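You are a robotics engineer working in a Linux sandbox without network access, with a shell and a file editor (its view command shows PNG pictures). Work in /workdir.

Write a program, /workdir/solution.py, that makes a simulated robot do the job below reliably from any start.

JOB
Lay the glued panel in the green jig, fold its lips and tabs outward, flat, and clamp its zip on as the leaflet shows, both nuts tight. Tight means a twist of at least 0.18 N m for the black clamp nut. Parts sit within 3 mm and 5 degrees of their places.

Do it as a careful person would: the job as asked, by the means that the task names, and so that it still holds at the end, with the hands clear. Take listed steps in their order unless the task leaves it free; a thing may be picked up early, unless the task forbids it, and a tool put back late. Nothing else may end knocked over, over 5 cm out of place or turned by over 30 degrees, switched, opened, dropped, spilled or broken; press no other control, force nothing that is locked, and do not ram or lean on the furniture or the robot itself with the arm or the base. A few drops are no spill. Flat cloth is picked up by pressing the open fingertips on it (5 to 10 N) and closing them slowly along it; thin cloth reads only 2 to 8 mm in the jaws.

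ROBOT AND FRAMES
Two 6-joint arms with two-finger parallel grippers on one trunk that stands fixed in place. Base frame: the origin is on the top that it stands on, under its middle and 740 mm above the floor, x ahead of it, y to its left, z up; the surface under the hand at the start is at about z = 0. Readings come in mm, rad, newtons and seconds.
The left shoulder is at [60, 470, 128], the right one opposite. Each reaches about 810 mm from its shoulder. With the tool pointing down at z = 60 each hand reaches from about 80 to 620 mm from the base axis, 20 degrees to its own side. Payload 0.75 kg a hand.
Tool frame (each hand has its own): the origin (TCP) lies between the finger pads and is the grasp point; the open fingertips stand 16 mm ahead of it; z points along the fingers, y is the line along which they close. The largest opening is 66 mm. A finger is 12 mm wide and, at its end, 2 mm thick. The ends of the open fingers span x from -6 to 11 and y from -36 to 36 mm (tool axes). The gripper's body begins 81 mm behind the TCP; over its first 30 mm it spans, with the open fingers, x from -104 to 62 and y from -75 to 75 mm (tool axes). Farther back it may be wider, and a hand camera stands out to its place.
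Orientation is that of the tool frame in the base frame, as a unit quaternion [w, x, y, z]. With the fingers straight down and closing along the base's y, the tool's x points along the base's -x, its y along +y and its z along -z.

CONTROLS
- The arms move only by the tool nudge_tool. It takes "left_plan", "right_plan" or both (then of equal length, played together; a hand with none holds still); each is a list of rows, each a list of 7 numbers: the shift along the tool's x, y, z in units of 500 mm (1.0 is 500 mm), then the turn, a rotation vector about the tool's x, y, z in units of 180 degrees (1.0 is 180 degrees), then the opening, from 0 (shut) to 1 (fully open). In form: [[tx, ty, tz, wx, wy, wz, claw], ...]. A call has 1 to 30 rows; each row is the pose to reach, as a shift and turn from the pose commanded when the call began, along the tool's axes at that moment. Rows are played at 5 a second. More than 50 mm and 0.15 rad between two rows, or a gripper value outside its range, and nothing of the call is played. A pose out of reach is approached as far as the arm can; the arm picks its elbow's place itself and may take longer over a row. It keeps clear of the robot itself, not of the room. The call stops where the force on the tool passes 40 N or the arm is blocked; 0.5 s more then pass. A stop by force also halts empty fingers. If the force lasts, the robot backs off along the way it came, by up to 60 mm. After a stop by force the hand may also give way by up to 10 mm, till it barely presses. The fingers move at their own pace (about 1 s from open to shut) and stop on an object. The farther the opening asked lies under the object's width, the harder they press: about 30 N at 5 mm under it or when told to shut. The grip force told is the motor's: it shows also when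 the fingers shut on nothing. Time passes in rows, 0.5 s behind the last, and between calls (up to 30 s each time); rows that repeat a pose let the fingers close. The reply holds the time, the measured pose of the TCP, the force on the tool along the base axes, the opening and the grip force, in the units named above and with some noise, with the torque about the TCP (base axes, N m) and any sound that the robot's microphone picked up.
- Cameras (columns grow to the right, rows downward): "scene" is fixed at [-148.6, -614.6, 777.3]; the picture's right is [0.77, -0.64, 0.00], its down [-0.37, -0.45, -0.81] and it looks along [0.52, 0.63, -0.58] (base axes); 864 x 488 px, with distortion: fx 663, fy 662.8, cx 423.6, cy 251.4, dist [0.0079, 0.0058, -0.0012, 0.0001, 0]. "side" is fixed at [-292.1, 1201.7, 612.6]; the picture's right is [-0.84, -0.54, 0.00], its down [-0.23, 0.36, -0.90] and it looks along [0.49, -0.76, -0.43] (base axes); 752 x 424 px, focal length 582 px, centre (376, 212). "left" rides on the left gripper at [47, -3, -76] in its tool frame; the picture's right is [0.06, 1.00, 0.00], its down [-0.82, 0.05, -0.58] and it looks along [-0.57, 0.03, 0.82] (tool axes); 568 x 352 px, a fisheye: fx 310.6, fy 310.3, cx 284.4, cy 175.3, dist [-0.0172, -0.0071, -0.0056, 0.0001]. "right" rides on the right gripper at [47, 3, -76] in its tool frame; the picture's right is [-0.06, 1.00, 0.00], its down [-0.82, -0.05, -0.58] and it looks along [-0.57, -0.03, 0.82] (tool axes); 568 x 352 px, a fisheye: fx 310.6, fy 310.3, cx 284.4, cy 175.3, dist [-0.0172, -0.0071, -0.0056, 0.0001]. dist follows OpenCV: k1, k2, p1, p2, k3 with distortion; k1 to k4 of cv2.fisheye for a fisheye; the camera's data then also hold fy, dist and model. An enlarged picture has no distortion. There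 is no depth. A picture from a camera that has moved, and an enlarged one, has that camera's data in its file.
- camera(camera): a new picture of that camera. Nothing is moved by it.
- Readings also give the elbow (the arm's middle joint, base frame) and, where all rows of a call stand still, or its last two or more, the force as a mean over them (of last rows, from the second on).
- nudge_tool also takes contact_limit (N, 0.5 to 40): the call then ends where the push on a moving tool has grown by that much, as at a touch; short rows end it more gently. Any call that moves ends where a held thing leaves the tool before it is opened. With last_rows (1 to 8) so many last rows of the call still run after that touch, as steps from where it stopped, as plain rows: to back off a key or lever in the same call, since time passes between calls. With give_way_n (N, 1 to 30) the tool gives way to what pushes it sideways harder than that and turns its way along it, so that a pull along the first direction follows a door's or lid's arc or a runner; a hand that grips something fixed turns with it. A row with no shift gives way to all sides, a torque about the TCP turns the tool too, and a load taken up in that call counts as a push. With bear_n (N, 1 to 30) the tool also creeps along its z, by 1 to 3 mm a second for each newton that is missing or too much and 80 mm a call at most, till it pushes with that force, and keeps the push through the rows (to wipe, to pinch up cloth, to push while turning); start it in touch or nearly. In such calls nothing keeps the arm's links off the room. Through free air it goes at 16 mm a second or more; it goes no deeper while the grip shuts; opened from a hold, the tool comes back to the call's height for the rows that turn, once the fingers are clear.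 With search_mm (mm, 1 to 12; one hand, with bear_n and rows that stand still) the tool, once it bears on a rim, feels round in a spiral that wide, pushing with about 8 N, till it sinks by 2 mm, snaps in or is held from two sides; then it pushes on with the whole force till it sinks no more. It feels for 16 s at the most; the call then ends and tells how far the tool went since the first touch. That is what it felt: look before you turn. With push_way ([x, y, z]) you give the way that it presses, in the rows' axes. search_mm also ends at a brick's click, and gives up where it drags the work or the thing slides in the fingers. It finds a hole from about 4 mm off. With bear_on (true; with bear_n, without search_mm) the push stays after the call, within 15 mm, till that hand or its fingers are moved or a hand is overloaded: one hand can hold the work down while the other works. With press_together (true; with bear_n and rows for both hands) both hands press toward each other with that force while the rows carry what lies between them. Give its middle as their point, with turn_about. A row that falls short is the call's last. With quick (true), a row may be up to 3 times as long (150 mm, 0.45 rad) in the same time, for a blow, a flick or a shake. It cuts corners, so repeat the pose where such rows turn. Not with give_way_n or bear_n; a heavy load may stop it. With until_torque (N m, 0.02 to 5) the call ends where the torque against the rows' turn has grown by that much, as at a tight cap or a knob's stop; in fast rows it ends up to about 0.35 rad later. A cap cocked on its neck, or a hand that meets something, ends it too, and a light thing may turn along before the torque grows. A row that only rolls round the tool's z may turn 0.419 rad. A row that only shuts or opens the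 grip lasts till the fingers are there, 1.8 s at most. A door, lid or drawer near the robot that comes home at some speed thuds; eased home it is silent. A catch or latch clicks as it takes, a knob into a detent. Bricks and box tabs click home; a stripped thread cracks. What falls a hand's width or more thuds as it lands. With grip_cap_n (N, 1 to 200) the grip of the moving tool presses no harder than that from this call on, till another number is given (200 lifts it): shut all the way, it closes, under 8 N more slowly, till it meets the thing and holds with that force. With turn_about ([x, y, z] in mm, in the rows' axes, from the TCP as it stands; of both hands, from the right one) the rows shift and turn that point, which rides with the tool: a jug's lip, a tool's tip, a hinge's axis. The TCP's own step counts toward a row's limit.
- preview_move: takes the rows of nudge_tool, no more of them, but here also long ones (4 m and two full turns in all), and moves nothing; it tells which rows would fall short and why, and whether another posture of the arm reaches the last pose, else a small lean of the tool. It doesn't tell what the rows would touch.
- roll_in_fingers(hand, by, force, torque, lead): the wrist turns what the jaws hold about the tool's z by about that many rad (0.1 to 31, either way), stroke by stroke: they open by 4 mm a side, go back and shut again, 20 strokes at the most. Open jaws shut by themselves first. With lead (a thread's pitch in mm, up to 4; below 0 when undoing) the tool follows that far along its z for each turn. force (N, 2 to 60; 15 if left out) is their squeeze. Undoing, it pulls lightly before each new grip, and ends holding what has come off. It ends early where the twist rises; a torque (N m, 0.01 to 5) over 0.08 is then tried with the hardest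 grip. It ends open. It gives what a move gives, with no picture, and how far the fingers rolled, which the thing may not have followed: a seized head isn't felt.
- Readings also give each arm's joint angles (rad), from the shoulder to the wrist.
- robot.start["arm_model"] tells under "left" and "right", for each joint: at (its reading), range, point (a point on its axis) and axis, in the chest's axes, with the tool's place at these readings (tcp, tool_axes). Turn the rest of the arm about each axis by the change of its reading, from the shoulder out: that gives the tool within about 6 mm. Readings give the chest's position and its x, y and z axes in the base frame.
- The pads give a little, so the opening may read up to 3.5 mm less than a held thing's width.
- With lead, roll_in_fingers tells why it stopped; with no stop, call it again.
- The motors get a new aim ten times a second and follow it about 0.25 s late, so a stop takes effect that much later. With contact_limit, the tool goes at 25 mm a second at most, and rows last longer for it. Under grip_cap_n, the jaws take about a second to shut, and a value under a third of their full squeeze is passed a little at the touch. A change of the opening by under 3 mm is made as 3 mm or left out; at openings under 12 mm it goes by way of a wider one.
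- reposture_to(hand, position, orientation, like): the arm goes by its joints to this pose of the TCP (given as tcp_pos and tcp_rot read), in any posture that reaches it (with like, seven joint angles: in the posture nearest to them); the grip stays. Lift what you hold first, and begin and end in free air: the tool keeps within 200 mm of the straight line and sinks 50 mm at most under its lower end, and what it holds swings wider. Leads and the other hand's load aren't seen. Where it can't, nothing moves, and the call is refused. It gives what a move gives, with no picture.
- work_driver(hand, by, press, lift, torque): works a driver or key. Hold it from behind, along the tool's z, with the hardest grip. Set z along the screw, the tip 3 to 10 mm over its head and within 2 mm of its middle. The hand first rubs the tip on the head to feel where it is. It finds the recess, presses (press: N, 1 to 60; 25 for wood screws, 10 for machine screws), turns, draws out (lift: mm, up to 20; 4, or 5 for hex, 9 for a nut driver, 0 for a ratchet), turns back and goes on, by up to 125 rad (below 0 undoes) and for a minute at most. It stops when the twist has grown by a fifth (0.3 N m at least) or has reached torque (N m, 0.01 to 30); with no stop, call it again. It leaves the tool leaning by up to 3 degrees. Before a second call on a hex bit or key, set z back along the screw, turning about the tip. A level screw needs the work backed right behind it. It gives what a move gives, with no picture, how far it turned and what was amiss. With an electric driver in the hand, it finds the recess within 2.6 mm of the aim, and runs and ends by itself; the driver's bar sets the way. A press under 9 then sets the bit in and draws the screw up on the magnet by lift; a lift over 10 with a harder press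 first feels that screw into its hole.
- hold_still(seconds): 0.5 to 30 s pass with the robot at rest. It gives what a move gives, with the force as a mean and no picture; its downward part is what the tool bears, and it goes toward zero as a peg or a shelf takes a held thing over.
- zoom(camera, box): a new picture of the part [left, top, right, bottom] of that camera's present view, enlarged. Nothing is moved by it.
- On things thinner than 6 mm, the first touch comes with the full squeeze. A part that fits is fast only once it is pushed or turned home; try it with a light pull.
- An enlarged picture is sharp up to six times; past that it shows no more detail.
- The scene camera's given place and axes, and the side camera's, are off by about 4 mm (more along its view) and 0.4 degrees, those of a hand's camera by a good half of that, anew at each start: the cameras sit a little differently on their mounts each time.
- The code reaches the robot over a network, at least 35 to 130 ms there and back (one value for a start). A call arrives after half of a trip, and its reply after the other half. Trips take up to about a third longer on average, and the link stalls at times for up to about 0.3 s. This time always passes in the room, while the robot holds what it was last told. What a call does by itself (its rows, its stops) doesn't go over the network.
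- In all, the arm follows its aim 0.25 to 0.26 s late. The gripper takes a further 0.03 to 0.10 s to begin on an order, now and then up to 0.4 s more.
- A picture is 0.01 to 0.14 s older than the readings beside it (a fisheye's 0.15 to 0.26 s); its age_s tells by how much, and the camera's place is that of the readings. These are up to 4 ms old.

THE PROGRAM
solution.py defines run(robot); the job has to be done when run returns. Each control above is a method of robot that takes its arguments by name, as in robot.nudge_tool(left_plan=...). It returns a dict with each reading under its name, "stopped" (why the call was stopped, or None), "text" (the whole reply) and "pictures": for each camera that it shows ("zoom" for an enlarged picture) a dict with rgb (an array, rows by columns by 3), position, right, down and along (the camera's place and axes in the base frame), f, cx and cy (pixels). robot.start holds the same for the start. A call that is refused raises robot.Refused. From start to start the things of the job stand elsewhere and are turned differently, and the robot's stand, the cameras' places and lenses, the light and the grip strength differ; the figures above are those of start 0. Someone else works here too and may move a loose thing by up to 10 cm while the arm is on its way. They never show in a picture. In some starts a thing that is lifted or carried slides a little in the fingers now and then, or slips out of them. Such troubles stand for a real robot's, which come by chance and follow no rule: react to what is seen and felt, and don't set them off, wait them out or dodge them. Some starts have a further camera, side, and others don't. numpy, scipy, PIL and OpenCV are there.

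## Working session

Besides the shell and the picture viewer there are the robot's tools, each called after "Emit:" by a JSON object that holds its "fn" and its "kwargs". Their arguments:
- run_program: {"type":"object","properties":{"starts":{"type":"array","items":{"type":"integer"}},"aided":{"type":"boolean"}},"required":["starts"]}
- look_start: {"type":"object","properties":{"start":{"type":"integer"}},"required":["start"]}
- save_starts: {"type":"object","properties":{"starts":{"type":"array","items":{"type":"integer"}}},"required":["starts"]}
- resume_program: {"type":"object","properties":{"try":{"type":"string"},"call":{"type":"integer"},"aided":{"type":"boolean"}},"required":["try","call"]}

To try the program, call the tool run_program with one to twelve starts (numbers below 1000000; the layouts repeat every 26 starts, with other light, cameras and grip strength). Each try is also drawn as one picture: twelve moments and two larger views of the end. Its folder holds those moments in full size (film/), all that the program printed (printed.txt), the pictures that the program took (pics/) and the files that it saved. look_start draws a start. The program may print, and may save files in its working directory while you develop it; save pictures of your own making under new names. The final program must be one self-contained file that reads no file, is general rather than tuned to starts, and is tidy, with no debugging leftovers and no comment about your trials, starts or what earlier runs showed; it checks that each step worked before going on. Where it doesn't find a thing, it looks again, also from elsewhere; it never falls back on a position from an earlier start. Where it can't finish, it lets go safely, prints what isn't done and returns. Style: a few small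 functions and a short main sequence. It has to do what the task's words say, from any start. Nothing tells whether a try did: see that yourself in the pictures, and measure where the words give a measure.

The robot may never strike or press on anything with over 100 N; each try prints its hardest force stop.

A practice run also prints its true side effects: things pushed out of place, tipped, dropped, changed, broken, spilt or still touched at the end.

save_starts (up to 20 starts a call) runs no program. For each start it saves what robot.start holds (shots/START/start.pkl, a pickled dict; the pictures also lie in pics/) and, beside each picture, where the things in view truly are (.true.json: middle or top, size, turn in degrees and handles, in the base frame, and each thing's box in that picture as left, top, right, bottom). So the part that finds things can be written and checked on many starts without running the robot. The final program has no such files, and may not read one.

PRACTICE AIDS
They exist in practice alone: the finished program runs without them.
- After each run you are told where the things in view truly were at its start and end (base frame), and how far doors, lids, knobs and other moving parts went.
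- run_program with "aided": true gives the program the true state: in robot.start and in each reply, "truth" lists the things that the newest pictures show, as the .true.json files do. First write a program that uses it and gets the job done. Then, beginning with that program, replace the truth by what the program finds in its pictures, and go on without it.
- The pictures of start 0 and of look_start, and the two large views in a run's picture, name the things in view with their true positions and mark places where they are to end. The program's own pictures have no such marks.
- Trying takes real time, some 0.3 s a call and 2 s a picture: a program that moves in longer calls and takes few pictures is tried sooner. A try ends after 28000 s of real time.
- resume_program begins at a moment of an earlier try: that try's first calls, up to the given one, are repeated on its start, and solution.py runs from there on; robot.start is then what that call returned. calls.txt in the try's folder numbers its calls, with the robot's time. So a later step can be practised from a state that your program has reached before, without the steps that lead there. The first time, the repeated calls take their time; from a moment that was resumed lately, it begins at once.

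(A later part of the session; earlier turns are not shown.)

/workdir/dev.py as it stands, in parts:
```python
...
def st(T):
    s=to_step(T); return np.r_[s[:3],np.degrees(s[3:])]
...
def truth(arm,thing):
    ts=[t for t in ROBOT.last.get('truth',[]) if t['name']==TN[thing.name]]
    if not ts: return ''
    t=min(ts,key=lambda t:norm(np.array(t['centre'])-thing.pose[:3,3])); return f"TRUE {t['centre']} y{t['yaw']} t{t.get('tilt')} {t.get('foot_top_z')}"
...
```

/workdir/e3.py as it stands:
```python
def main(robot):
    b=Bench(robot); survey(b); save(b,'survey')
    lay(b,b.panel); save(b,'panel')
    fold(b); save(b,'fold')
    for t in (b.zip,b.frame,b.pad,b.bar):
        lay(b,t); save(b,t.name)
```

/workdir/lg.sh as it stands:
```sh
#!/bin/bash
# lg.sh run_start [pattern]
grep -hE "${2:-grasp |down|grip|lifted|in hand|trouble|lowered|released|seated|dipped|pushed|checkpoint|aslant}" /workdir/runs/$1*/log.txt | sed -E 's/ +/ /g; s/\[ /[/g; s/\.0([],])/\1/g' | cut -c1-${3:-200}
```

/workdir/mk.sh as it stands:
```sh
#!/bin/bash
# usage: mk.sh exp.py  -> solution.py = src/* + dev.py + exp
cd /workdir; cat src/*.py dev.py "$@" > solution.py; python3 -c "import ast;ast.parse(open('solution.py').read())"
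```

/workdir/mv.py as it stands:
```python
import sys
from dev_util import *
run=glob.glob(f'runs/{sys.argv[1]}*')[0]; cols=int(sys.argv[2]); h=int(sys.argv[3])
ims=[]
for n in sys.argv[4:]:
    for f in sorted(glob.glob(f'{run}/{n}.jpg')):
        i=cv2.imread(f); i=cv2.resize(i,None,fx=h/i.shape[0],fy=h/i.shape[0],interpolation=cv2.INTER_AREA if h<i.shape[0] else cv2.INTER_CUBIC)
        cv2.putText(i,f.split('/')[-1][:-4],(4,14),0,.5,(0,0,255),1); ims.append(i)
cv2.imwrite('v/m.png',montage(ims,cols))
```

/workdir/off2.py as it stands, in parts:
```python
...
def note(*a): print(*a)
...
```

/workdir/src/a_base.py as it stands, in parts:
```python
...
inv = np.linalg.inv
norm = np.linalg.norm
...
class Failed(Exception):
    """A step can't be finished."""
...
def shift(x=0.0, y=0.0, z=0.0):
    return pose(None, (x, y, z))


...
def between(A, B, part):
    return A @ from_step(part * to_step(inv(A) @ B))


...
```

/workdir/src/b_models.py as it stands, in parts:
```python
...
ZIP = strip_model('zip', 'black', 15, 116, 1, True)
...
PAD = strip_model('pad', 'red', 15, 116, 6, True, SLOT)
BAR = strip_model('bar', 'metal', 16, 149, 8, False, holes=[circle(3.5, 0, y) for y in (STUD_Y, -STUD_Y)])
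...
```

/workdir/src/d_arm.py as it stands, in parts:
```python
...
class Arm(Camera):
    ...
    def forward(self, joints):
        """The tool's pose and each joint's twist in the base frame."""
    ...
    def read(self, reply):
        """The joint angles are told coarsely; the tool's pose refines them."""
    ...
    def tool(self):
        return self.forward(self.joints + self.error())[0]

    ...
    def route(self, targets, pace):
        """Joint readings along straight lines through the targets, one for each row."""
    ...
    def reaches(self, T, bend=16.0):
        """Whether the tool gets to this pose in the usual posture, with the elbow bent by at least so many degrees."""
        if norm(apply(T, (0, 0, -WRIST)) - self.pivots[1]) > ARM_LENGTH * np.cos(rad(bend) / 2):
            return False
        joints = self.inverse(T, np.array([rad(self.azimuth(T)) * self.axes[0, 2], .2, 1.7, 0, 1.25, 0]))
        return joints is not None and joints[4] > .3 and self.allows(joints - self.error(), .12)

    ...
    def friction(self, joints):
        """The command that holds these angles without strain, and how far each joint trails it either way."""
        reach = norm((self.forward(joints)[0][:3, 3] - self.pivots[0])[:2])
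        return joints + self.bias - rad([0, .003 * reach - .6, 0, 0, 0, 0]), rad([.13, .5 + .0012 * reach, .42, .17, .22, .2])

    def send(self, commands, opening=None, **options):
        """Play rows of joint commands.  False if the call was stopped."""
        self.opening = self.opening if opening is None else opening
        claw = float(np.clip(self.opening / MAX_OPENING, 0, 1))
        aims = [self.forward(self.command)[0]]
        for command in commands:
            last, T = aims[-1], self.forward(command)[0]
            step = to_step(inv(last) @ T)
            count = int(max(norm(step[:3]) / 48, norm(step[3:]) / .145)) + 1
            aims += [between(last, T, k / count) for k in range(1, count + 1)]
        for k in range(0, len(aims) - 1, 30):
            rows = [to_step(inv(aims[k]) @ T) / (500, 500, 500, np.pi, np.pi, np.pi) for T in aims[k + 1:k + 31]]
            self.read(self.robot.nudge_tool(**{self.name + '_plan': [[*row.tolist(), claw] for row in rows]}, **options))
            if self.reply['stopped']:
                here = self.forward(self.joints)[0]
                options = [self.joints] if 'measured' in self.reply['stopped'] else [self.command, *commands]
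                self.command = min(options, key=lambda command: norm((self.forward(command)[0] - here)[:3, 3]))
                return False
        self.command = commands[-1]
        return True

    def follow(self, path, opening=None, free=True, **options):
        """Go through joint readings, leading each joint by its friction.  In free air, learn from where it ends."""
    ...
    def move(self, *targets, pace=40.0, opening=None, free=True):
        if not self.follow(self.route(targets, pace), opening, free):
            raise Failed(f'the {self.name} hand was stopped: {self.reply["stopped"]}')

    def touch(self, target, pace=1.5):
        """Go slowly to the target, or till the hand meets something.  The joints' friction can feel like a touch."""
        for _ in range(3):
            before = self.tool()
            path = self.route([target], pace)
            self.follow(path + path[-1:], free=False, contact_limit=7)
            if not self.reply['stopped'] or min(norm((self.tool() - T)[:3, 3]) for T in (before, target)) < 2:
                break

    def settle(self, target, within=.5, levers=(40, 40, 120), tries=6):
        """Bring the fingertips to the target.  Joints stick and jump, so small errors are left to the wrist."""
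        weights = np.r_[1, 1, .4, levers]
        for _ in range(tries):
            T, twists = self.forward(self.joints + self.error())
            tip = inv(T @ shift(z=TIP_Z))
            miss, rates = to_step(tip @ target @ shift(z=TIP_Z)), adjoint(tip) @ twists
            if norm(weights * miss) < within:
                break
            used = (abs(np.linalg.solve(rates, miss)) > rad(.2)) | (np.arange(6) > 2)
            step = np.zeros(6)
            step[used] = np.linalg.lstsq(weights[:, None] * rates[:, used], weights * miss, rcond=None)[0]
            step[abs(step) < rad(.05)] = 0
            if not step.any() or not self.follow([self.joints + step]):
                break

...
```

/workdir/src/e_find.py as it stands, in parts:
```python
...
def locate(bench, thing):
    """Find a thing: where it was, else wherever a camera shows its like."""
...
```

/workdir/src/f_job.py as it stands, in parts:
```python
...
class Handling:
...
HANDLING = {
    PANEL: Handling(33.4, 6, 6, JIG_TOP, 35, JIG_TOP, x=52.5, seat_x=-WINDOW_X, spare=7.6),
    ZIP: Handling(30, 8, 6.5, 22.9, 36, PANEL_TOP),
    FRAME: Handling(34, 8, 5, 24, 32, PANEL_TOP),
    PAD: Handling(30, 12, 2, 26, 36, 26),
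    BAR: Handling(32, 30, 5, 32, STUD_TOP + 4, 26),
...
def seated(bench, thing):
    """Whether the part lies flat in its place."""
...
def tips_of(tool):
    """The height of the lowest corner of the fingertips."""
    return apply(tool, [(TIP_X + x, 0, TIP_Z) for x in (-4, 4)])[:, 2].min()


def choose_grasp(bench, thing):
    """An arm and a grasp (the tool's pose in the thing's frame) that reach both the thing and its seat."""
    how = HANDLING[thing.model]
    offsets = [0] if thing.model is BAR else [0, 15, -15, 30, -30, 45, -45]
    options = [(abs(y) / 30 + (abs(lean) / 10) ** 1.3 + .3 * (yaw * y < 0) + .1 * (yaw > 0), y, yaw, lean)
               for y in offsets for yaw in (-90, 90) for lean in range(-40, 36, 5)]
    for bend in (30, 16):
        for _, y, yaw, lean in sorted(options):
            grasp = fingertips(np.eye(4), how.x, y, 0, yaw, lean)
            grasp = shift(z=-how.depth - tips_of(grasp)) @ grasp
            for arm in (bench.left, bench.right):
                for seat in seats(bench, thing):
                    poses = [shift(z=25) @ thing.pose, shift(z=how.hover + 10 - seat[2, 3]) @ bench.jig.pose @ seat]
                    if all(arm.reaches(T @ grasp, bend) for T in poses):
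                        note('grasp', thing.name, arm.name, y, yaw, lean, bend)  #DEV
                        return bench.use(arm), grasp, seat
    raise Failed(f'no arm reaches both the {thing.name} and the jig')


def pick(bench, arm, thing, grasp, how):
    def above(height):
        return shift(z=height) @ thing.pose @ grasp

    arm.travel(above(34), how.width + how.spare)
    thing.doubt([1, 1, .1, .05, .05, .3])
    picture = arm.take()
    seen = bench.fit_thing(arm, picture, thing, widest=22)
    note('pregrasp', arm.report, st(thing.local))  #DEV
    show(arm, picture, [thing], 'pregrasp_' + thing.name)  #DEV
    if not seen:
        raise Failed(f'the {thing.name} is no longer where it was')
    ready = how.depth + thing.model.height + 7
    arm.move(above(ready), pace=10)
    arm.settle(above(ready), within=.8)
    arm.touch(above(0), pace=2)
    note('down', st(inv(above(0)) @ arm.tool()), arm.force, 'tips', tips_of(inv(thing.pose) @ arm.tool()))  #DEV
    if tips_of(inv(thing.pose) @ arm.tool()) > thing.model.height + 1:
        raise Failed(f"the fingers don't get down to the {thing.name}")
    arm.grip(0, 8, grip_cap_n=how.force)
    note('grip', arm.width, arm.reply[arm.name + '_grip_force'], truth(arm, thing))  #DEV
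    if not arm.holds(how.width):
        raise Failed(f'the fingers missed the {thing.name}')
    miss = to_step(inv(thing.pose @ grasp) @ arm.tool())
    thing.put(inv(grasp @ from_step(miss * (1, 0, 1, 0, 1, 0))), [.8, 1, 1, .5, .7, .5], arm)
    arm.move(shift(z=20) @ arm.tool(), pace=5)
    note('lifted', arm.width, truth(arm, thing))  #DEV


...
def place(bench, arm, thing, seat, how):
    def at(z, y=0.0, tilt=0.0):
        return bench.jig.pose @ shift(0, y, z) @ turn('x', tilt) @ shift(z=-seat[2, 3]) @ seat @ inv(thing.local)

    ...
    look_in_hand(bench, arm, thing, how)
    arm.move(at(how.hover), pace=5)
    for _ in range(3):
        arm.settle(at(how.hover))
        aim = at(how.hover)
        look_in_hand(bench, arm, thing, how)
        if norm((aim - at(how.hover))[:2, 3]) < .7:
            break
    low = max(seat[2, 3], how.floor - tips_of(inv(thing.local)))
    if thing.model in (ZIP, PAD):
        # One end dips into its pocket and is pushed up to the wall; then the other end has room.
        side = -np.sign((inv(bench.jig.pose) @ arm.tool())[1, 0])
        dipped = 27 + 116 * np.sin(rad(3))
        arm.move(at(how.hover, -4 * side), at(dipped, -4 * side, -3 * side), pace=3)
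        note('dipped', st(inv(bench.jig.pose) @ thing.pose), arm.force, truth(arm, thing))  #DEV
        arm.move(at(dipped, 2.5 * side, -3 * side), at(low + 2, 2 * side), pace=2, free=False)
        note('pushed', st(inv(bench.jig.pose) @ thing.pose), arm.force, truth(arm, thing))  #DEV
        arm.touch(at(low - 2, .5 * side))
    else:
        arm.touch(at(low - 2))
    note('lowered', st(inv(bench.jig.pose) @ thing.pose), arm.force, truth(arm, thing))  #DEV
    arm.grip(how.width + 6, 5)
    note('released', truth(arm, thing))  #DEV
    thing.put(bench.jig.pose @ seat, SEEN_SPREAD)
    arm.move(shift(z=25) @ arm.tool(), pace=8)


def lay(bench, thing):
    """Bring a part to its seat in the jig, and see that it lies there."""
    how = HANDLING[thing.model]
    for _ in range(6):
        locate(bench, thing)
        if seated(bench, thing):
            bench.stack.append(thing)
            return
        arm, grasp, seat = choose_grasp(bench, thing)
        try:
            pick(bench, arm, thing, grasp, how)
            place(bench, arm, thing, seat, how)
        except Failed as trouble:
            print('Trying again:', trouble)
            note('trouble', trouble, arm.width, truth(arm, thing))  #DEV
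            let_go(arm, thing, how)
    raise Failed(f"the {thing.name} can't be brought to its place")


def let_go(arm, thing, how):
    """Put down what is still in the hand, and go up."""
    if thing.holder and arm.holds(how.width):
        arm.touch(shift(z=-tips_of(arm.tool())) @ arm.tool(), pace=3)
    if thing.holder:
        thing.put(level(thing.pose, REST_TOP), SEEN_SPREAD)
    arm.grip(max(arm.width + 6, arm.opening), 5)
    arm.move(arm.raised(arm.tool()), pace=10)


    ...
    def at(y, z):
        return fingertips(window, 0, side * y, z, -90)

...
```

View /workdir/v/m.png

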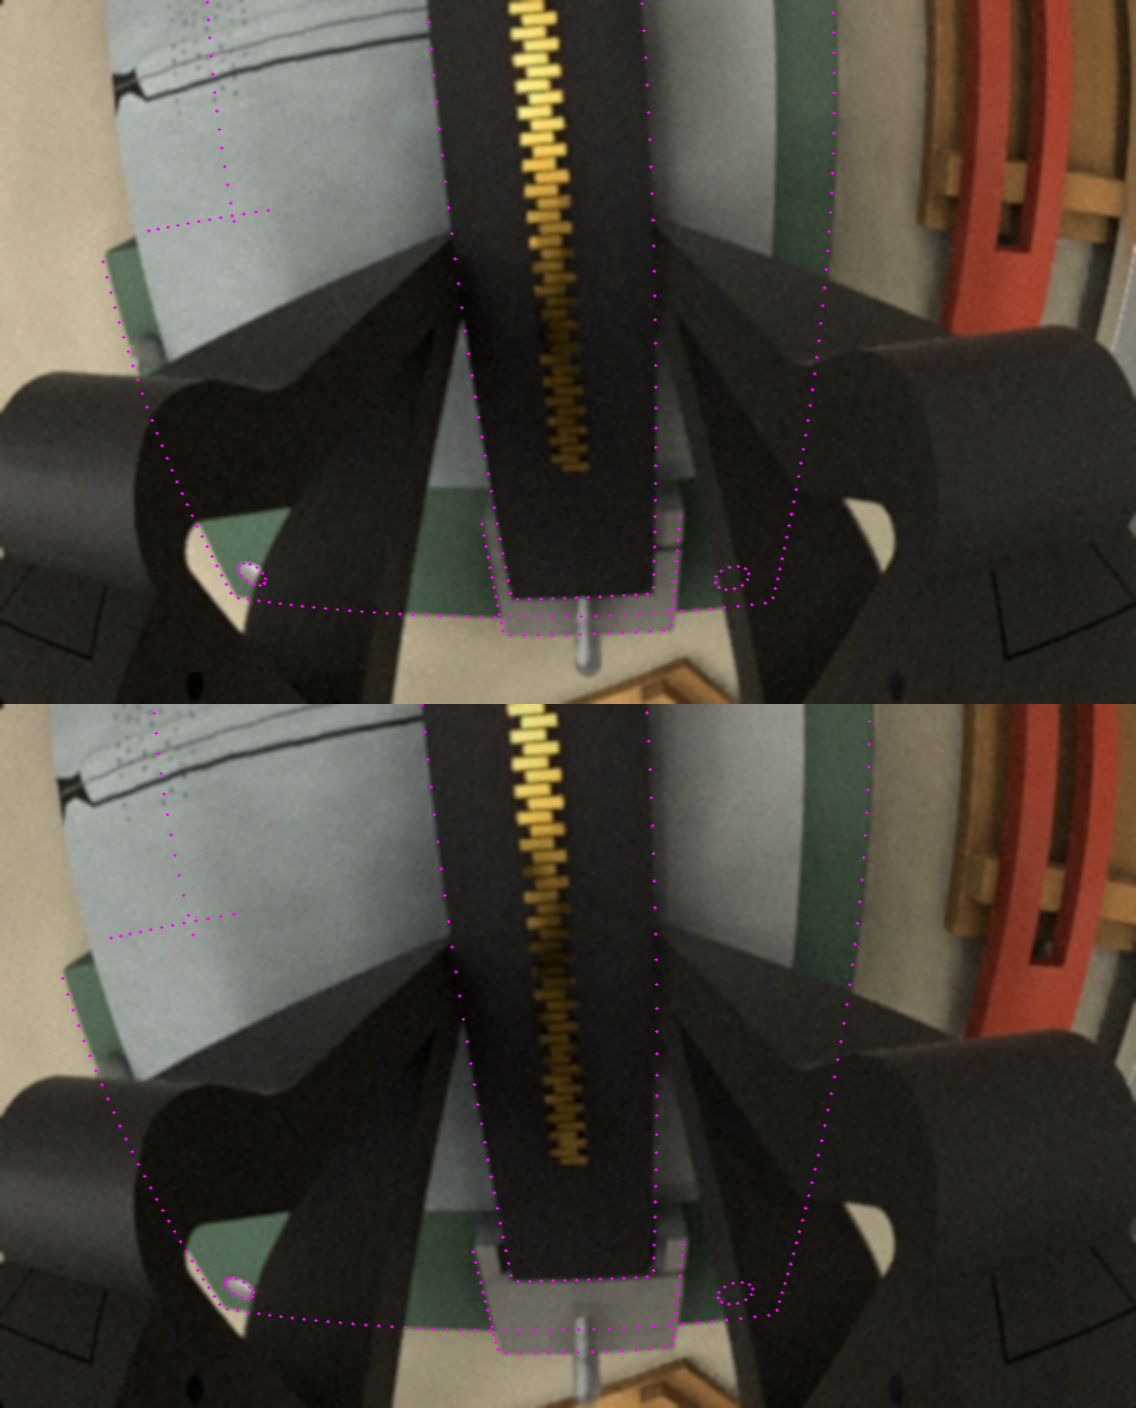

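```bash
cd /workdir; python3 - <<'E'
p='src/d_arm.py'; s=open(p).read()
a=s.index("                here = self.forward(self.joints)[0]\n"); b=s.index("                return False\n        self.command = commands[-1]")
s=s[:a]+"                self.command = self.joints\n"+s[b:]
a=s.index("    def touch("); b=s.index("    def settle(")
s=s[:a]+'''    def touch(self, target):
        """Go to the target in short steps, or till the hand is held back; then it stops pushing."""
        start = self.tool()
        way = (target - start)[:3, 3]
        count, done = int(norm(way) / 3.5) + 1, 0
        for k in range(1, count + 1):
            self.follow(self.route([between(start, target, k / count)], 2), free=False)
            before, done = done, (self.tool() - start)[:3, 3] @ way / norm(way)
            note('  touch', round(norm(way) * k / count, 1), round(done, 1), self.force)  #DEV
            if self.reply['stopped'] or done < min(norm(way) * k / count - 2.5, before + 1.8):
                break
        self.command = self.friction(self.joints)[0]
        self.send([self.command])

'''+s[b:]
s=s.replace("""        self.command = self.friction(self.joints)[0]
        self.send([self.command])
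""","""        self.send([self.friction(self.joints)[0]])
""")
open(p,'w').write(s)

p='src/f_job.py'; s=open(p).read()
a=s.index("def choose_grasp("); b=s.index("    for bend in (30, 16):")
s=s[:a]+'''def choose_grasp(bench, thing, tried):
    """An arm and a grasp (the tool's pose in the thing's frame) that reach both the thing and its seat."""
    how = HANDLING[thing.model]
    offsets = [0, 15, -15] if thing.model is BAR else [0, 15, -15, 30, -30, 45, -45]
    options = [(abs(y) / 30 + (abs(lean) / 10) ** 1.3 + .3 * (yaw * y < 0) + .1 * (yaw > 0)
                + sum(abs(y - other) < 20 for other in tried), y, yaw, lean)
               for y in offsets for yaw in (-90, 90) for lean in range(-40, 31, 5)]
'''+s[b:]
s=s.replace("arm.touch(above(0), pace=2)","arm.touch(above(0))")
a=s.index("    low = max(seat[2, 3], how.floor"); b=s.index("    note('lowered'")
s=s[:a]+'''    last = at(seat[2, 3])
    if thing.model in (ZIP, PAD):
        # One end dips into its pocket and is pushed up to the wall; then the other end has room.
        side = -np.sign((inv(bench.jig.pose) @ arm.tool())[1, 0])
        arm.move(at(how.hover, -4 * side), at(33, -4 * side, -3 * side), pace=3)
        note('dipped', st(inv(bench.jig.pose) @ thing.pose), arm.force, truth(arm, thing))  #DEV
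        arm.move(at(33, 2.5 * side, -3 * side), pace=2, free=False)
        note('pushed', st(inv(bench.jig.pose) @ thing.pose), arm.force, truth(arm, thing))  #DEV
        last = at(seat[2, 3] + 2, 2 * side, -1.5 * side)
    arm.touch(shift(z=max(0, how.floor - tips_of(last)) - 1) @ last)
'''+s[b:]
a=s.index("def lay("); b=s.index("def let_go(")
s=s[:a]+'''def lay(bench, thing):
    """Bring a part to its seat in the jig, and see that it lies there."""
    how, tried = HANDLING[thing.model], []
    locate(bench, thing)
    for _ in range(12):
        arm, grasp, seat = choose_grasp(bench, thing, tried)
        try:
            pick(bench, arm, thing, grasp, how)
            place(bench, arm, thing, seat, how)
        except Failed as trouble:
            print('Trying again:', trouble)
            note('trouble', trouble, arm.width, truth(arm, thing))  #DEV
            tried = [] if thing.holder else tried + [grasp[1, 3]]
            let_go(arm, thing, how)
        locate(bench, thing)
        if seated(bench, thing):
            bench.stack.append(thing)
            return
    raise Failed(f"the {thing.name} can't be brought to its place")


'''+s[b:]
s=s.replace("arm.touch(shift(z=-tips_of(arm.tool())) @ arm.tool(), pace=3)","arm.touch(shift(z=-tips_of(arm.tool())) @ arm.tool())")
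open(p,'w').write(s)
E
./mk.sh e3.py
```

```text
(no output)
```

Emit:
{"fn": "run_program", "kwargs": {"starts": [1,2,3,6], "aided": true}}

```text
start 1: the program crashed; ended at 461 s after 246 calls; force stops 0; side effects: none; picture: runs/040_start1/film.png
truly, at the start (base frame, mm): glued purse panel middle [335.0, 416.0, 15.0], turned -88.0 degrees; black zip middle [317.0, -147.0, 17.0], turned 34.0 degrees; white stiffener frame middle [354.0, -202.0, 15.0], turned 34.0 degrees; red press pad middle [439.0, 149.0, 17.0], turned -91.0 degrees; press bar middle [503.0, 148.0, 18.0], turned -91.0 degrees; black clamp nut middle [133.0, 341.0, 8.0], turned 90.0 degrees; black clamp nut middle [582.0, 373.0, 8.0], turned -56.0 degrees; letter e type middle [388.0, -467.0, 20.0], turned -90.0 degrees; letter r type middle [388.0, -511.0, 20.0], turned 90.0 degrees; letter t type middle [442.0, -489.0, 20.0], turned -90.0 degrees; letter m type middle [442.0, -533.0, 20.0], turned -90.0 degrees; slotted plate middle [370.0, -365.0, 17.0], turned 0.0 degrees; type board middle [415.0, -555.0, 5.0], turned -90.0 degrees; plate rest middle [370.0, -365.0, 7.0], turned -90.0 degrees; leaflet middle [609.0, -555.0, 133.0], turned -90.0 degrees; lower window lip middle [359.0, 416.0, 19.0], turned to 68.0 degrees (shut 0.0, open 110.0)
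truly, at the end (base frame, mm): glued purse panel middle [305.0, 115.0, 21.0], turned -90.0 degrees; black zip middle [336.0, 115.0, 25.0], turned -90.0 degrees; white stiffener frame middle [336.0, 115.0, 24.0], turned -90.0 degrees; red press pad middle [335.0, 116.0, 28.0], turned -90.0 degrees; press bar middle [335.0, 114.0, 36.0], turned -90.0 degrees; black clamp nut middle [133.0, 341.0, 8.0], turned 90.0 degrees; black clamp nut middle [582.0, 373.0, 8.0], turned -56.0 degrees; panel rest middle [335.0, 416.0, 7.0], turned -88.0 degrees; zip rest middle [335.0, -174.0, 7.0], turned -56.0 degrees; slotted plate middle [370.0, -365.0, 17.0], turned 0.0 degrees; plate rest middle [370.0, -365.0, 7.0], turned -90.0 degrees; leaflet middle [634.0, 115.0, 133.0], turned -90.0 degrees; upper window lip middle [344.0, 115.0, 22.0], turned to -0.0 degrees (shut 0.0, open 110.0); letter e type middle [388.0, -467.0, 20.0], turned -90.0 degrees; lower window lip middle [328.0, 115.0, 22.0], turned to -0.0 degrees (shut 0.0, open 110.0); letter t type middle [442.0, -489.0, 20.0], turned -90.0 degrees
truly, parts that move: lower window lip turns from 0 (shut) to 110 (open) degrees: 68 at the start, -0 to 68 on the way, -0 at the end; upper window lip turns from 0 (shut) to 110 (open) degrees: 68 at the start, 0 to 68 on the way, -0 at the end; second end tab turns from 0 (shut) to 110 (open) degrees: 68 at the start, 0 to 68 on the way, -0 at the end; first end tab turns from 0 (shut) to 110 (open) degrees: 68 at the start, -0 to 68 on the way, -0 at the end
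Traceback (most recent call last):
  File "solution.py", line 1180, in run
    try: main(robot)
         ~~~~^^^^^^^
  File "solution.py", line 1210, in main
    lay(b,t); save(b,t.name)
    ~~~^^^^^
  File "solution.py", line 1089, in lay
    locate(bench, thing)
    ~~~~~~^^^^^^^^^^^^^^
  File "solution.py", line 899, in locate
    raise Failed(f'the {thing.name} was not found')
<run_path>.Failed: the bar was not found

start 2: the program crashed; ended at 519 s after 282 calls; force stops 0; side effects: none; picture: runs/040_start2/film.png
truly, at the start (base frame, mm): glued purse panel middle [298.0, 412.0, 15.0], turned -76.0 degrees; black zip middle [300.0, -128.0, 17.0], turned -7.0 degrees; white stiffener frame middle [292.0, -194.0, 15.0], turned -7.0 degrees; red press pad middle [438.0, 115.0, 17.0], turned -90.0 degrees; press bar middle [502.0, 115.0, 18.0], turned -90.0 degrees; black clamp nut middle [482.0, 475.0, 8.0], turned 19.0 degrees; black clamp nut middle [471.0, 389.0, 8.0], turned 16.0 degrees; zip rest middle [296.0, -161.0, 7.0], turned -97.0 degrees; bar rest middle [470.0, 115.0, 7.0], turned -90.0 degrees; lower window lip middle [321.0, 418.0, 19.0], turned to 68.0 degrees (shut 0.0, open 110.0); upper window lip middle [334.0, 421.0, 19.0], turned to 68.0 degrees (shut 0.0, open 110.0); panel rest middle [298.0, 412.0, 7.0], turned -76.0 degrees; first end tab middle [306.0, 503.0, 18.0], turned to 68.0 degrees (shut 0.0, open 110.0); leaflet middle [633.0, 70.0, 133.0], turned -90.0 degrees; slotted plate middle [370.0, -365.0, 17.0], turned 0.0 degrees; plate rest middle [370.0, -365.0, 7.0], turned -90.0 degrees
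truly, at the end (base frame, mm): glued purse panel middle [306.0, 114.0, 21.0], turned -90.0 degrees; black zip middle [336.0, 115.0, 25.0], turned -90.0 degrees; white stiffener frame middle [338.0, 114.0, 24.0], turned -90.0 degrees; red press pad middle [336.0, 116.0, 28.0], turned -90.0 degrees; press bar middle [336.0, 114.0, 36.0], turned -90.0 degrees; black clamp nut middle [482.0, 475.0, 8.0], turned 19.0 degrees; black clamp nut middle [471.0, 389.0, 8.0], turned 16.0 degrees; panel rest middle [298.0, 412.0, 7.0], turned -76.0 degrees; zip rest middle [296.0, -160.0, 7.0], turned -97.0 degrees; slotted plate middle [370.0, -365.0, 17.0], turned 0.0 degrees; plate rest middle [370.0, -365.0, 7.0], turned -90.0 degrees; leaflet middle [633.0, 70.0, 133.0], turned -90.0 degrees; bar rest middle [470.0, 115.0, 7.0], turned -90.0 degrees; upper window lip middle [344.0, 114.0, 22.0], turned to -0.0 degrees (shut 0.0, open 110.0); letter e type middle [388.0, -467.0, 20.0], turned -90.0 degrees; lower window lip middle [328.0, 114.0, 22.0], turned to -0.0 degrees (shut 0.0, open 110.0)
truly, parts that move: lower window lip turns from 0 (shut) to 110 (open) degrees: 68 at the start, -0 to 68 on the way, -0 at the end; upper window lip turns from 0 (shut) to 110 (open) degrees: 68 at the start, 0 to 68 on the way, -0 at the end; first end tab turns from 0 (shut) to 110 (open) degrees: 68 at the start, -0 to 68 on the way, -0 at the end; second end tab turns from 0 (shut) to 110 (open) degrees: 68 at the start, -0 to 68 on the way, -0 at the end
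Trying again: the fingers don't get down to the bar
Traceback (most recent call last):
  File "solution.py", line 1180, in run
    try: main(robot)
         ~~~~^^^^^^^
  File "solution.py", line 1210, in main
    lay(b,t); save(b,t.name)
    ~~~^^^^^
  File "solution.py", line 1089, in lay
    locate(bench, thing)
    ~~~~~~^^^^^^^^^^^^^^
  File "solution.py", line 899, in locate
    raise Failed(f'the {thing.name} was not found')
<run_path>.Failed: the bar was not found

start 3: the program crashed; ended at 520 s after 298 calls; force stops 0; side effects: none; picture: runs/040_start3/film.png
truly, at the start (base frame, mm): glued purse panel middle [320.0, 402.0, 15.0], turned -91.0 degrees; black zip middle [223.0, -78.0, 17.0], turned -23.0 degrees; white stiffener frame middle [197.0, -139.0, 15.0], turned -23.0 degrees; red press pad middle [428.0, 98.0, 17.0], turned -91.0 degrees; press bar middle [492.0, 97.0, 18.0], turned -91.0 degrees; black clamp nut middle [426.0, 416.0, 8.0], turned 67.0 degrees; black clamp nut middle [444.0, 296.0, 8.0], turned 142.0 degrees; letter e type middle [388.0, -467.0, 20.0], turned -90.0 degrees; letter r type middle [388.0, -511.0, 20.0], turned 90.0 degrees; letter t type middle [442.0, -489.0, 20.0], turned -90.0 degrees; letter m type middle [442.0, -533.0, 20.0], turned -90.0 degrees; slotted plate middle [370.0, -365.0, 17.0], turned 0.0 degrees; type board middle [415.0, -555.0, 5.0], turned -90.0 degrees; plate rest middle [370.0, -365.0, 7.0], turned -90.0 degrees; upper window lip middle [357.0, 401.0, 19.0], turned to 68.0 degrees (shut 0.0, open 110.0); lower window lip middle [344.0, 401.0, 19.0], turned to 68.0 degrees (shut 0.0, open 110.0)
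truly, at the end (base frame, mm): glued purse panel middle [306.0, 114.0, 21.0], turned -90.0 degrees; black zip middle [336.0, 115.0, 25.0], turned -90.0 degrees; white stiffener frame middle [337.0, 114.0, 24.0], turned -90.0 degrees; red press pad middle [336.0, 114.0, 28.0], turned -90.0 degrees; press bar middle [335.0, 115.0, 36.0], turned -90.0 degrees; black clamp nut middle [426.0, 416.0, 8.0], turned 67.0 degrees; black clamp nut middle [444.0, 296.0, 8.0], turned 142.0 degrees; panel rest middle [320.0, 402.0, 7.0], turned -91.0 degrees; slotted plate middle [370.0, -365.0, 17.0], turned 0.0 degrees; plate rest middle [370.0, -365.0, 7.0], turned -90.0 degrees; zip rest middle [210.0, -109.0, 7.0], turned -113.0 degrees; bar rest middle [460.0, 98.0, 7.0], turned -91.0 degrees; letter e type middle [388.0, -467.0, 20.0], turned -90.0 degrees; upper window lip middle [344.0, 114.0, 22.0], turned to -0.0 degrees (shut 0.0, open 110.0); lower window lip middle [328.0, 114.0, 22.0], turned to -0.0 degrees (shut 0.0, open 110.0); letter t type middle [442.0, -489.0, 20.0], turned -90.0 degrees
truly, parts that move: upper window lip turns from 0 (shut) to 110 (open) degrees: 68 at the start, -0 to 68 on the way, -0 at the end; lower window lip turns from 0 (shut) to 110 (open) degrees: 68 at the start, -0 to 68 on the way, -0 at the end; second end tab turns from 0 (shut) to 110 (open) degrees: 68 at the start, -0 to 68 on the way, -0 at the end; first end tab turns from 0 (shut) to 110 (open) degrees: 68 at the start, -0 to 68 on the way, -0 at the end
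Trying again: the fingers don't get down to the bar
Traceback (most recent call last):
  File "solution.py", line 1180, in run
    try: main(robot)
         ~~~~^^^^^^^
  File "solution.py", line 1210, in main
    lay(b,t); save(b,t.name)
    ~~~^^^^^
  File "solution.py", line 1089, in lay
    locate(bench, thing)
    ~~~~~~^^^^^^^^^^^^^^
  File "solution.py", line 899, in locate
    raise Failed(f'the {thing.name} was not found')
<run_path>.Failed: the bar was not found

start 6: the program crashed; ended at 503 s after 279 calls; force stops 0; side effects: none; picture: runs/040_start6/film.png
truly, at the start (base frame, mm): glued purse panel middle [276.0, 423.0, 15.0], turned -104.0 degrees; black zip middle [324.0, -134.0, 17.0], turned 25.0 degrees; white stiffener frame middle [351.0, -194.0, 15.0], turned 25.0 degrees; red press pad middle [438.0, 115.0, 17.0], turned -90.0 degrees; press bar middle [502.0, 115.0, 18.0], turned -90.0 degrees; black clamp nut middle [444.0, 322.0, 8.0], turned -79.0 degrees; black clamp nut middle [447.0, 408.0, 8.0], turned 74.0 degrees; letter e type middle [388.0, -467.0, 20.0], turned -90.0 degrees; letter r type middle [388.0, -511.0, 20.0], turned 90.0 degrees; letter t type middle [442.0, -489.0, 20.0], turned -90.0 degrees; letter m type middle [442.0, -533.0, 20.0], turned -90.0 degrees; slotted plate middle [370.0, -365.0, 17.0], turned 0.0 degrees; type board middle [415.0, -555.0, 5.0], turned -90.0 degrees; plate rest middle [370.0, -365.0, 7.0], turned -90.0 degrees; leaflet middle [609.0, -555.0, 133.0], turned -90.0 degrees; upper window lip middle [312.0, 414.0, 19.0], turned to 68.0 degrees (shut 0.0, open 110.0)
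truly, at the end (base frame, mm): glued purse panel middle [306.0, 114.0, 21.0], turned -90.0 degrees; black zip middle [335.0, 114.0, 25.0], turned -90.0 degrees; white stiffener frame middle [336.0, 115.0, 24.0], turned 90.0 degrees; red press pad middle [336.0, 115.0, 28.0], turned -90.0 degrees; press bar middle [335.0, 115.0, 36.0], turned -90.0 degrees; black clamp nut middle [444.0, 322.0, 8.0], turned -79.0 degrees; black clamp nut middle [447.0, 408.0, 8.0], turned 74.0 degrees; panel rest middle [276.0, 423.0, 7.0], turned -104.0 degrees; zip rest middle [337.0, -164.0, 7.0], turned -65.0 degrees; slotted plate middle [370.0, -365.0, 17.0], turned 0.0 degrees; plate rest middle [370.0, -365.0, 7.0], turned -90.0 degrees; bar rest middle [470.0, 115.0, 7.0], turned -90.0 degrees; upper window lip middle [344.0, 114.0, 22.0], turned to -0.0 degrees (shut 0.0, open 110.0); leaflet middle [638.0, 123.0, 133.0], turned -91.0 degrees; letter e type middle [388.0, -467.0, 20.0], turned -90.0 degrees; letter t type middle [442.0, -489.0, 20.0], turned -90.0 degrees
truly, parts that move: upper window lip turns from 0 (shut) to 110 (open) degrees: 68 at the start, -0 to 68 on the way, -0 at the end; lower window lip turns from 0 (shut) to 110 (open) degrees: 68 at the start, -0 to 68 on the way, -0 at the end; second end tab turns from 0 (shut) to 110 (open) degrees: 68 at the start, -0 to 68 on the way, -0 at the end; first end tab turns from 0 (shut) to 110 (open) degrees: 68 at the start, -0 to 68 on the way, -0 at the end
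Traceback (most recent call last):
  File "solution.py", line 1180, in run
    try: main(robot)
         ~~~~^^^^^^^
  File "solution.py", line 1210, in main
    lay(b,t); save(b,t.name)
    ~~~^^^^^
  File "solution.py", line 1089, in lay
    locate(bench, thing)
    ~~~~~~^^^^^^^^^^^^^^
  File "solution.py", line 899, in locate
    raise Failed(f'the {thing.name} was not found')
<run_path>.Failed: the bar was not found
```

```bash
cd /workdir; for s in 1 2 3 6; do echo == $s; ./lg.sh 040_start$s 'grasp [a-z]+ (left|right)|trouble|seated|released|checkp' 130; done; ./lg.sh 040_start3 '.' 150 | grep -B14 -A1 trouble; ./lg.sh 040_start1 '.' 150 | tail -32 | head -14; ls runs/040_start1 | grep bar
```

```text
== 1
[23] checkpoint survey
[27] grasp panel left 0 -90 0 30
[56] released TRUE [305, 116, 21] y-90.0 t0 [20, 21]
[61] seated? panel [0.2 0.5 0.3 -0.04 -0.22 -0.24] TRUE [305, 116, 21] y-90.0 t0 [20, 21]
[61] checkpoint panel
[79] checkpoint fold
[83] grasp zip right -45 -90 10 30
[105] released TRUE [336, 115, 25] y-90.0 t0 [23, 28]
[111] seated? zip [0.16 -2.55 -0.42 -0.05 1.1 0.23] TRUE [336, 115, 25] y-90.0 t0 [23, 28]
[111] checkpoint zip
[115] grasp frame right 45 90 10 30
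[140] released TRUE [336, 115, 24] y-90.0 t0 [24, 25]
[146] seated? frame [0. -0.46 -0.68 0.04 3.05 0. ] TRUE [336, 115, 24] y-90.0 t0 [24, 25]
[146] checkpoint frame
[150] grasp pad left 0 -90 0 30
[178] released TRUE [335, 116, 28] y-90.0 t0 [25, 31]
[183] seated? pad [-0.21 0.77 -1.24 -0.05 0.2 -0.28] TRUE [335, 116, 28] y-90.0 t0 [25, 31]
[183] checkpoint pad
[187] grasp bar left 0 -90 0 30
[216] released TRUE [335, 114, 36] y-90.0 t0 [32, 40]
== 2
[24] checkpoint survey
[28] grasp panel left 0 -90 0 30
[57] released TRUE [305, 115, 21] y-90.0 t0 [20, 21]
[62] seated? panel [0.25 -0.39 0.25 -0.13 -0.2 -0.35] TRUE [305, 115, 21] y-90.0 t0 [20, 21]
[62] checkpoint panel
[83] checkpoint fold
[87] grasp zip right -30 -90 15 30
[114] released TRUE [335, 114, 25] y-90.0 t2 [22, 29]
[120] seated? zip [-0.28 -2.46 0.01 0.04 -0.24 -0.03] TRUE [335, 114, 25] y-90.0 t2 [22, 29]
[120] checkpoint zip
[124] grasp frame right -30 -90 15 30
[150] released TRUE [336, 114, 25] y-90.0 t2 [23, 26]
[156] seated? frame [0.63 -0.84 -0.46 -0. 1.27 -0.03] TRUE [336, 114, 25] y-90.0 t2 [23, 26]
[156] checkpoint frame
[162] grasp pad left 0 -90 0 30
[189] released TRUE [336, 116, 28] y-90.0 t0 [25, 31]
[194] seated? pad [0.78 0.83 -1.39 -0.1 0.04 0.14] TRUE [336, 116, 28] y-90.0 t0 [25, 31]
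[194] checkpoint pad
[202] grasp bar left 0 -90 0 30
[212] trouble the fingers don't get down to the bar 47.9 TRUE [502, 115, 18] y-90.0 t0 [14, 22]
[216] grasp bar left 0 -90 0 30
[252] released TRUE [336, 114, 36] y-90.0 t0 [32, 40]
== 3
[23] checkpoint survey
[27] grasp panel left 0 -90 0 30
[52] released TRUE [306, 115, 21] y-90.0 t0 [20, 21]
[57] seated? panel [0.47 -0. 0.18 -0.08 -0.38 -0.02] TRUE [306, 115, 21] y-90.0 t0 [20, 21]
[57] checkpoint panel
[73] checkpoint fold
[77] grasp zip left 0 -90 0 30
[111] released TRUE [336, 114, 25] y-90.0 t0 [23, 28]
[116] seated? zip [0.72 -2.54 -0.94 -0.06 0.68 0.08] TRUE [336, 114, 25] y-90.0 t0 [23, 28]
[116] checkpoint zip
[120] grasp frame right -45 -90 10 30
[145] released TRUE [337, 117, 27] y-90.0 t1 [24, 30]
[151] seated? frame [0.87 1.69 1.48 1.15 2.44 -0.16] TRUE [337, 117, 27] y-90.0 t1 [24, 30]
[151] grasp frame left 0 -90 0 30
[176] released TRUE [337, 114, 24] y-90.0 t0 [24, 25]
[181] seated? frame [0.76 -1.07 -0.88 0.06 2.58 0.17] TRUE [337, 114, 24] y-90.0 t0 [24, 25]
[181] checkpoint frame
[185] grasp pad left 0 -90 0 30
[208] released TRUE [336, 114, 28] y-90.0 t0 [25, 31]
[213] seated? pad [0.03 -0.87 -1.44 -0.05 -0.03 -0.1 ] TRUE [336, 114, 28] y-90.0 t0 [25, 31]
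[213] checkpoint pad
[217] grasp bar left 0 -90 0 30
[229] trouble the fingers don't get down to the bar 45.0 TRUE [492, 97, 18] y-91.0 t0 [14, 22]
[233] grasp bar left 0 -90 0 30
[272] released TRUE [335, 115, 36] y-90.0 t0 [32, 40]
== 6
[25] checkpoint survey
[29] grasp panel left 0 -90 0 30
[57] released TRUE [305, 115, 21] y-90.0 t0 [20, 21]
[62] seated? panel [-0.22 0.02 0.3 -0.04 -0.3 0.2 ] TRUE [305, 115, 21] y-90.0 t0 [20, 21]
[62] checkpoint panel
[83] checkpoint fold
[87] grasp zip right -45 -90 10 30
[120] released TRUE [336, 115, 25] y-90.0 t0 [23, 28]
[126] seated? zip [0.01 -2.47 -0.41 -0. 1.03 0.2 ] TRUE [336, 115, 25] y-90.0 t0 [23, 28]
[126] checkpoint zip
[130] grasp frame right -45 -90 10 30
[160] released TRUE [336, 115, 24] y90.0 t0 [24, 25]
[166] seated? frame [0.54 -0.12 -0.71 -0.05 3.11 -0.21] TRUE [336, 115, 24] y90.0 t0 [24, 25]
[166] checkpoint frame
[172] grasp pad left 0 -90 0 30
[208] released TRUE [336, 115, 28] y-90.0 t0 [25, 31]
[213] seated? pad [0.26 -0.63 -1.26 -0.1 0.05 -0.41] TRUE [336, 115, 28] y-90.0 t0 [25, 31]
[213] checkpoint pad
[219] grasp bar left 0 90 0 30
[251] released TRUE [335, 115, 36] y-90.0 t0 [32, 40]
[213] jig 0.4 132/193 e42/90 s-0.11
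[213] aslant pad 2.2 136/140 e23/24 s-0.13 True
[213] seated? pad [0.03 -0.87 -1.44 -0.05 -0.03 -0.1 ] TRUE [336, 114, 28] y-90.0 t0 [25, 31]
[213] checkpoint pad
[215] recognise bar scene 0.9 163/196 e24/40 s0.22 True [488.43 99.44 13.82 -0.08 -0.94 -0.65]
[215] recognise bar scene 1.4 138/196 e3/40 s0.21 False [492.65 129.96 13.95 -0. -0. 0. ]
[215] recognise bar scene 1.0 138/196 e4/40 s0.22 False [492.43 74.95 14.09 -0. -0. 0. ]
[217] jig 0.0 0/0 e0/0 s0.00
[217] recognise bar left 0.2 196/196 e40/40 s-0.06 True [489.31 99.37 13.44 0.41 -0.6 -0.35]
[217] grasp bar left 0 -90 0 30
[219] pregrasp 0.5 119/119 e20/20 s-0.08 [489.53 99.41 13.96 0.01 -0.02 -0.58]
[227] touch 3.1 1.8 [6.9 -6.3 3.9]
[228] touch 6.2 2.4 [2.7 -2.6 3.8]
[229] down [-1.13 0.58 -16.92 -0.02 -0.33 -0.05] [1.7 -1.8 -1.1] tips 11.884958103414725
[229] trouble the fingers don't get down to the bar 45.0 TRUE [492, 97, 18] y-91.0 t0 [14, 22]
[233] jig 0.0 0/0 e0/0 s0.00
[225] recognise bar left 2.9 81/113 e7/23 s-0.01 True [545.31 174.56 14.42 0.11 -0.05 -0.11]
[225] recognise bar left 0.0 70/71 e0/1 s-0.00 True [545.31 107.5 14.01 0.02 0. -0.12]
[227] jig 0.0 0/0 e0/0 s0.00
[227] recognise bar left 0.3 80/196 e3/40 s-0.01 False [548.04 186.17 13.91 -0. -0. 0.02]
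[227] recognise bar left 0.6 82/196 e3/40 s-0.08 False [547.99 158.75 13.87 -0. -0. 0.01]
[227] recognise bar left 0.2 82/196 e2/40 s-0.04 False [548.01 126.25 13.99 0. -0. -0. ]
[230] jig 1.3 62/105 e25/26 s0.15
[230] recognise bar left 1.0 79/196 e3/40 s-0.12 False [555.32 187.62 14.12 -0. -0. -0. ]
[230] recognise bar left 1.6 84/196 e6/40 s0.11 False [555.38 42.28 14.2 -0. -0.01 -0. ]
[230] recognise bar left 0.2 84/196 e4/40 s0.02 False [555.3 82.46 14.1 0. -0.01 0. ]
[233] recognise bar left 0.1 76/152 e2/22 s0.00 False [535. 567.49 14.01 -0. -0. -90. ]
[233] recognise bar left 0.0 72/163 e0/24 s0.00 False [562.5 567.5 13.99 -0. -0. -90. ]
[233] recognise bar left 0.0 69/148 e0/24 s-0.00 False [507.5 567.5 14.03 -0. -0. -90. ]
[235] recognise bar left 0.4 69/133 e12/20 s-0.03 True [530.57 172.02 13.3 1.1 0.15 2.11]
187_examine_bar.jpg
189_pregrasp_bar.jpg
203_inhand_bar.jpg
206_inhand_bar.jpg
219_examine_bar.jpg
227_examine_bar.jpg
230_examine_bar.jpg
244_examine_bar.jpg
```

```bash
cd /workdir; ./lg.sh 040_start1 '.' 150 | grep -A8 '216. released'; for s in 1 2 3 6; do ./lg.sh 040_start$s '\] down' 100; done; python3 mv.py 040_start1 1 704 '219_examine*'
```

```text
[216] released TRUE [335, 114, 36] y-90.0 t0 [32, 40]
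[219] jig 0.3 87/87 e40/40 s0.02
[219] recognise bar left 0.1 50/196 e10/40 s-0.01 False [353.28 111.71 32.06 -0. -0. 0. ]
[219] recognise bar left 0.4 48/196 e6/40 s0.02 False [353.26 79.2 31.99 0. 0.01 0. ]
[219] recognise bar left 0.9 46/196 e6/40 s0.00 False [353.28 144.12 32.03 -0. 0. -0. ]
[221] recognise bar scene 1.8 82/196 e6/40 s0.14 False [545.02 195.08 13.94 -0.01 0.01 0.01]
[221] recognise bar scene 0.8 85/196 e5/40 s0.11 False [545.03 167.56 13.97 0. -0. -0.01]
[221] recognise bar scene 0.1 93/196 e9/40 s0.06 False [544.99 97.5 14.02 -0. -0. -0. ]
[223] recognise bar left 0.0 62/137 e0/4 s-0.03 False [540.05 124.99 14.07 0. -0.01 0. ]
[39] down [0.81 -0.28 0.59 0.04 0.17 -0.15] [-2.9 2. -2.6] tips -6.595692185130941
[92] down [-0.52 -0.23 0.44 0.03 0.02 0.07] [-3.3 -2.9 -0.9] tips -7.018259060138174
[127] down [-0.72 -0.01 -0.33 -0.06 -0.14 -0.05] [-1.4 -2.5 -2.7] tips -4.800941634381076
[160] down [-0.49 -0.42 -0.58 0.15 -0.06 -0.03] [-1.4 1.2 -2.3] tips -1.4223758455787916
[199] down [-0.22 -0.73 0.36 0.02 -0.11 0.02] [-1.8 3. -2.7] tips -5.3700300383066
[41] down [0.29 -0.33 -1.02 0.08 -0.02 0.27] [0.8 -1.1 -2.9] tips -4.985122402819991
[97] down [0.32 -0.69 0.8 -0.13 -0.15 -0.15] [9.3 9.1 3.4] tips -7.199740671417878
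[138] down [-0.76 0.36 1. -0.11 -0.23 -0.03] [1.9 0.5 -0.2] tips -6.179358659109363
[172] down [1.36 -1.3 1.73 0.17 0.15 -0. ] [9. -8.4 0.9] tips -3.7318749437532652
[212] down [-1.59 2.62 -17.07 -0.24 -0.69 -0.07] [-12.6 11.2 -3.5] tips 11.991661895919922
[230] down [0.93 -1.23 -1.11 0.14 0.16 0.08] [-10.5 8.8 -2.6] tips -3.894507784507523
[38] down [0.05 -0.11 0.58 -0. 0.19 0.14] [-0.9 0.9 0.1] tips -6.587218687712902
[93] down [-0.29 0.31 2.17 0.18 -0.05 -0.09] [6.7 -20. 5.3] tips -8.680402549291157
[128] down [-0.67 1.44 0.42 -0.02 -0.12 -0.19] [-1. -1.8 0.5] tips -5.531059101444962
[163] down [-0.69 2.05 -2.11 -0.48 -0.51 -0.18] [1.1 -2.9 -0.8] tips -2.954012434682145
[193] down [0.05 0.8 -5.98 -0.33 -0.16 -0.11] [1.1 -0.8 -2. ] tips 3.963174352678571
[229] down [-1.13 0.58 -16.92 -0.02 -0.33 -0.05] [1.7 -1.8 -1.1] tips 11.884958103414725
[250] down [0.37 0.77 0.87 -0.07 -0.1 -0.07] [-0.4 1. -1.5] tips -5.8814369276434935
[40] down [0.42 1.54 -0.25 0.18 0.11 -0.53] [-1.6 1.2 -0.8] tips -5.755551408974455
[96] down [0.02 0.09 -0.68 -0.09 -0.25 0.22] [-0.5 -0.2 0.3] tips -5.836219421763554
[143] down [1.91 0.91 -0.32 -0.08 0.1 0.34] [-2.8 -2.5 -2.7] tips -4.354889240277117
[183] down [1.5 -1. 1.57 0.18 0.33 -0.28] [-1.3 0.7 -2.4] tips -3.577955385835212
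[231] down [0.32 0.55 -1.47 -0.19 0.16 -0.16] [9.9 -6.9 0. ] tips -3.5366703871754908
```

View /workdir/v/m.png

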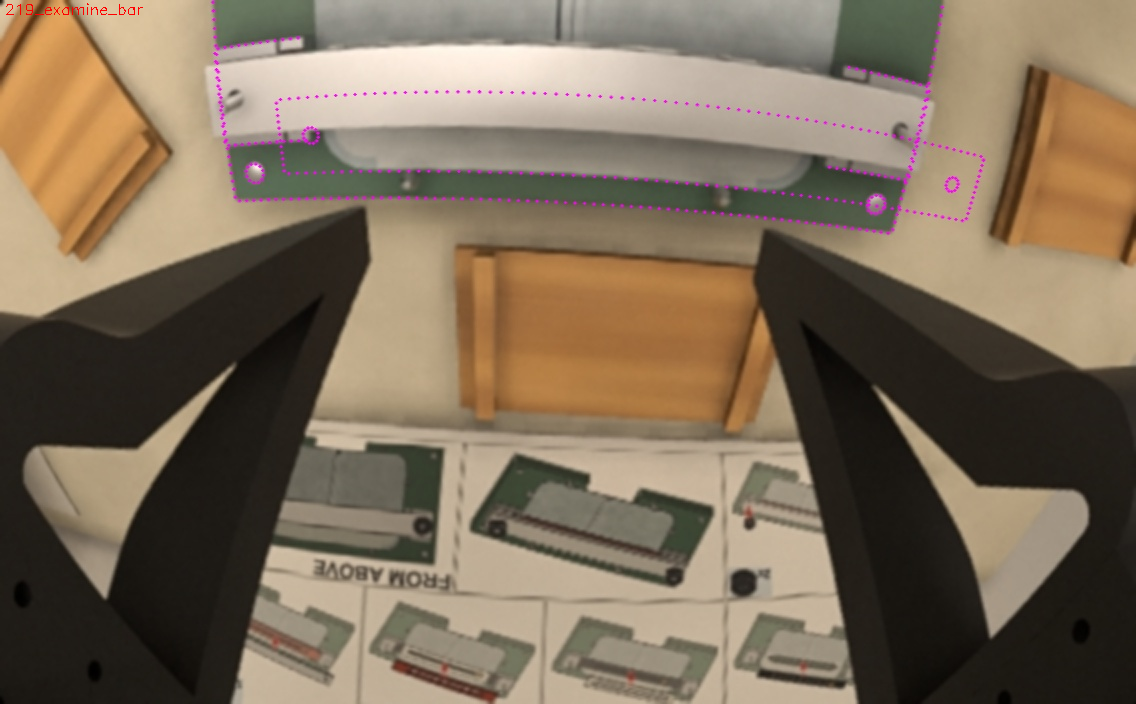

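```bash
cd /workdir; python3 - <<'E'
import cv2,glob,numpy as np
ims=[]
for s,n in ((2,252),(3,272),(6,251)):
    f=[f for f in sorted(glob.glob(f'runs/040_start{s}/*_examine_bar.jpg')) if int(f.split('/')[-1][:3])>n][0]
    print(f); ims.append(cv2.imread(f)[:300])
cv2.imwrite('v/m.png',np.vstack(ims))
E
```

```text
runs/040_start2/255_examine_bar.jpg
runs/040_start3/275_examine_bar.jpg
runs/040_start6/254_examine_bar.jpg
```

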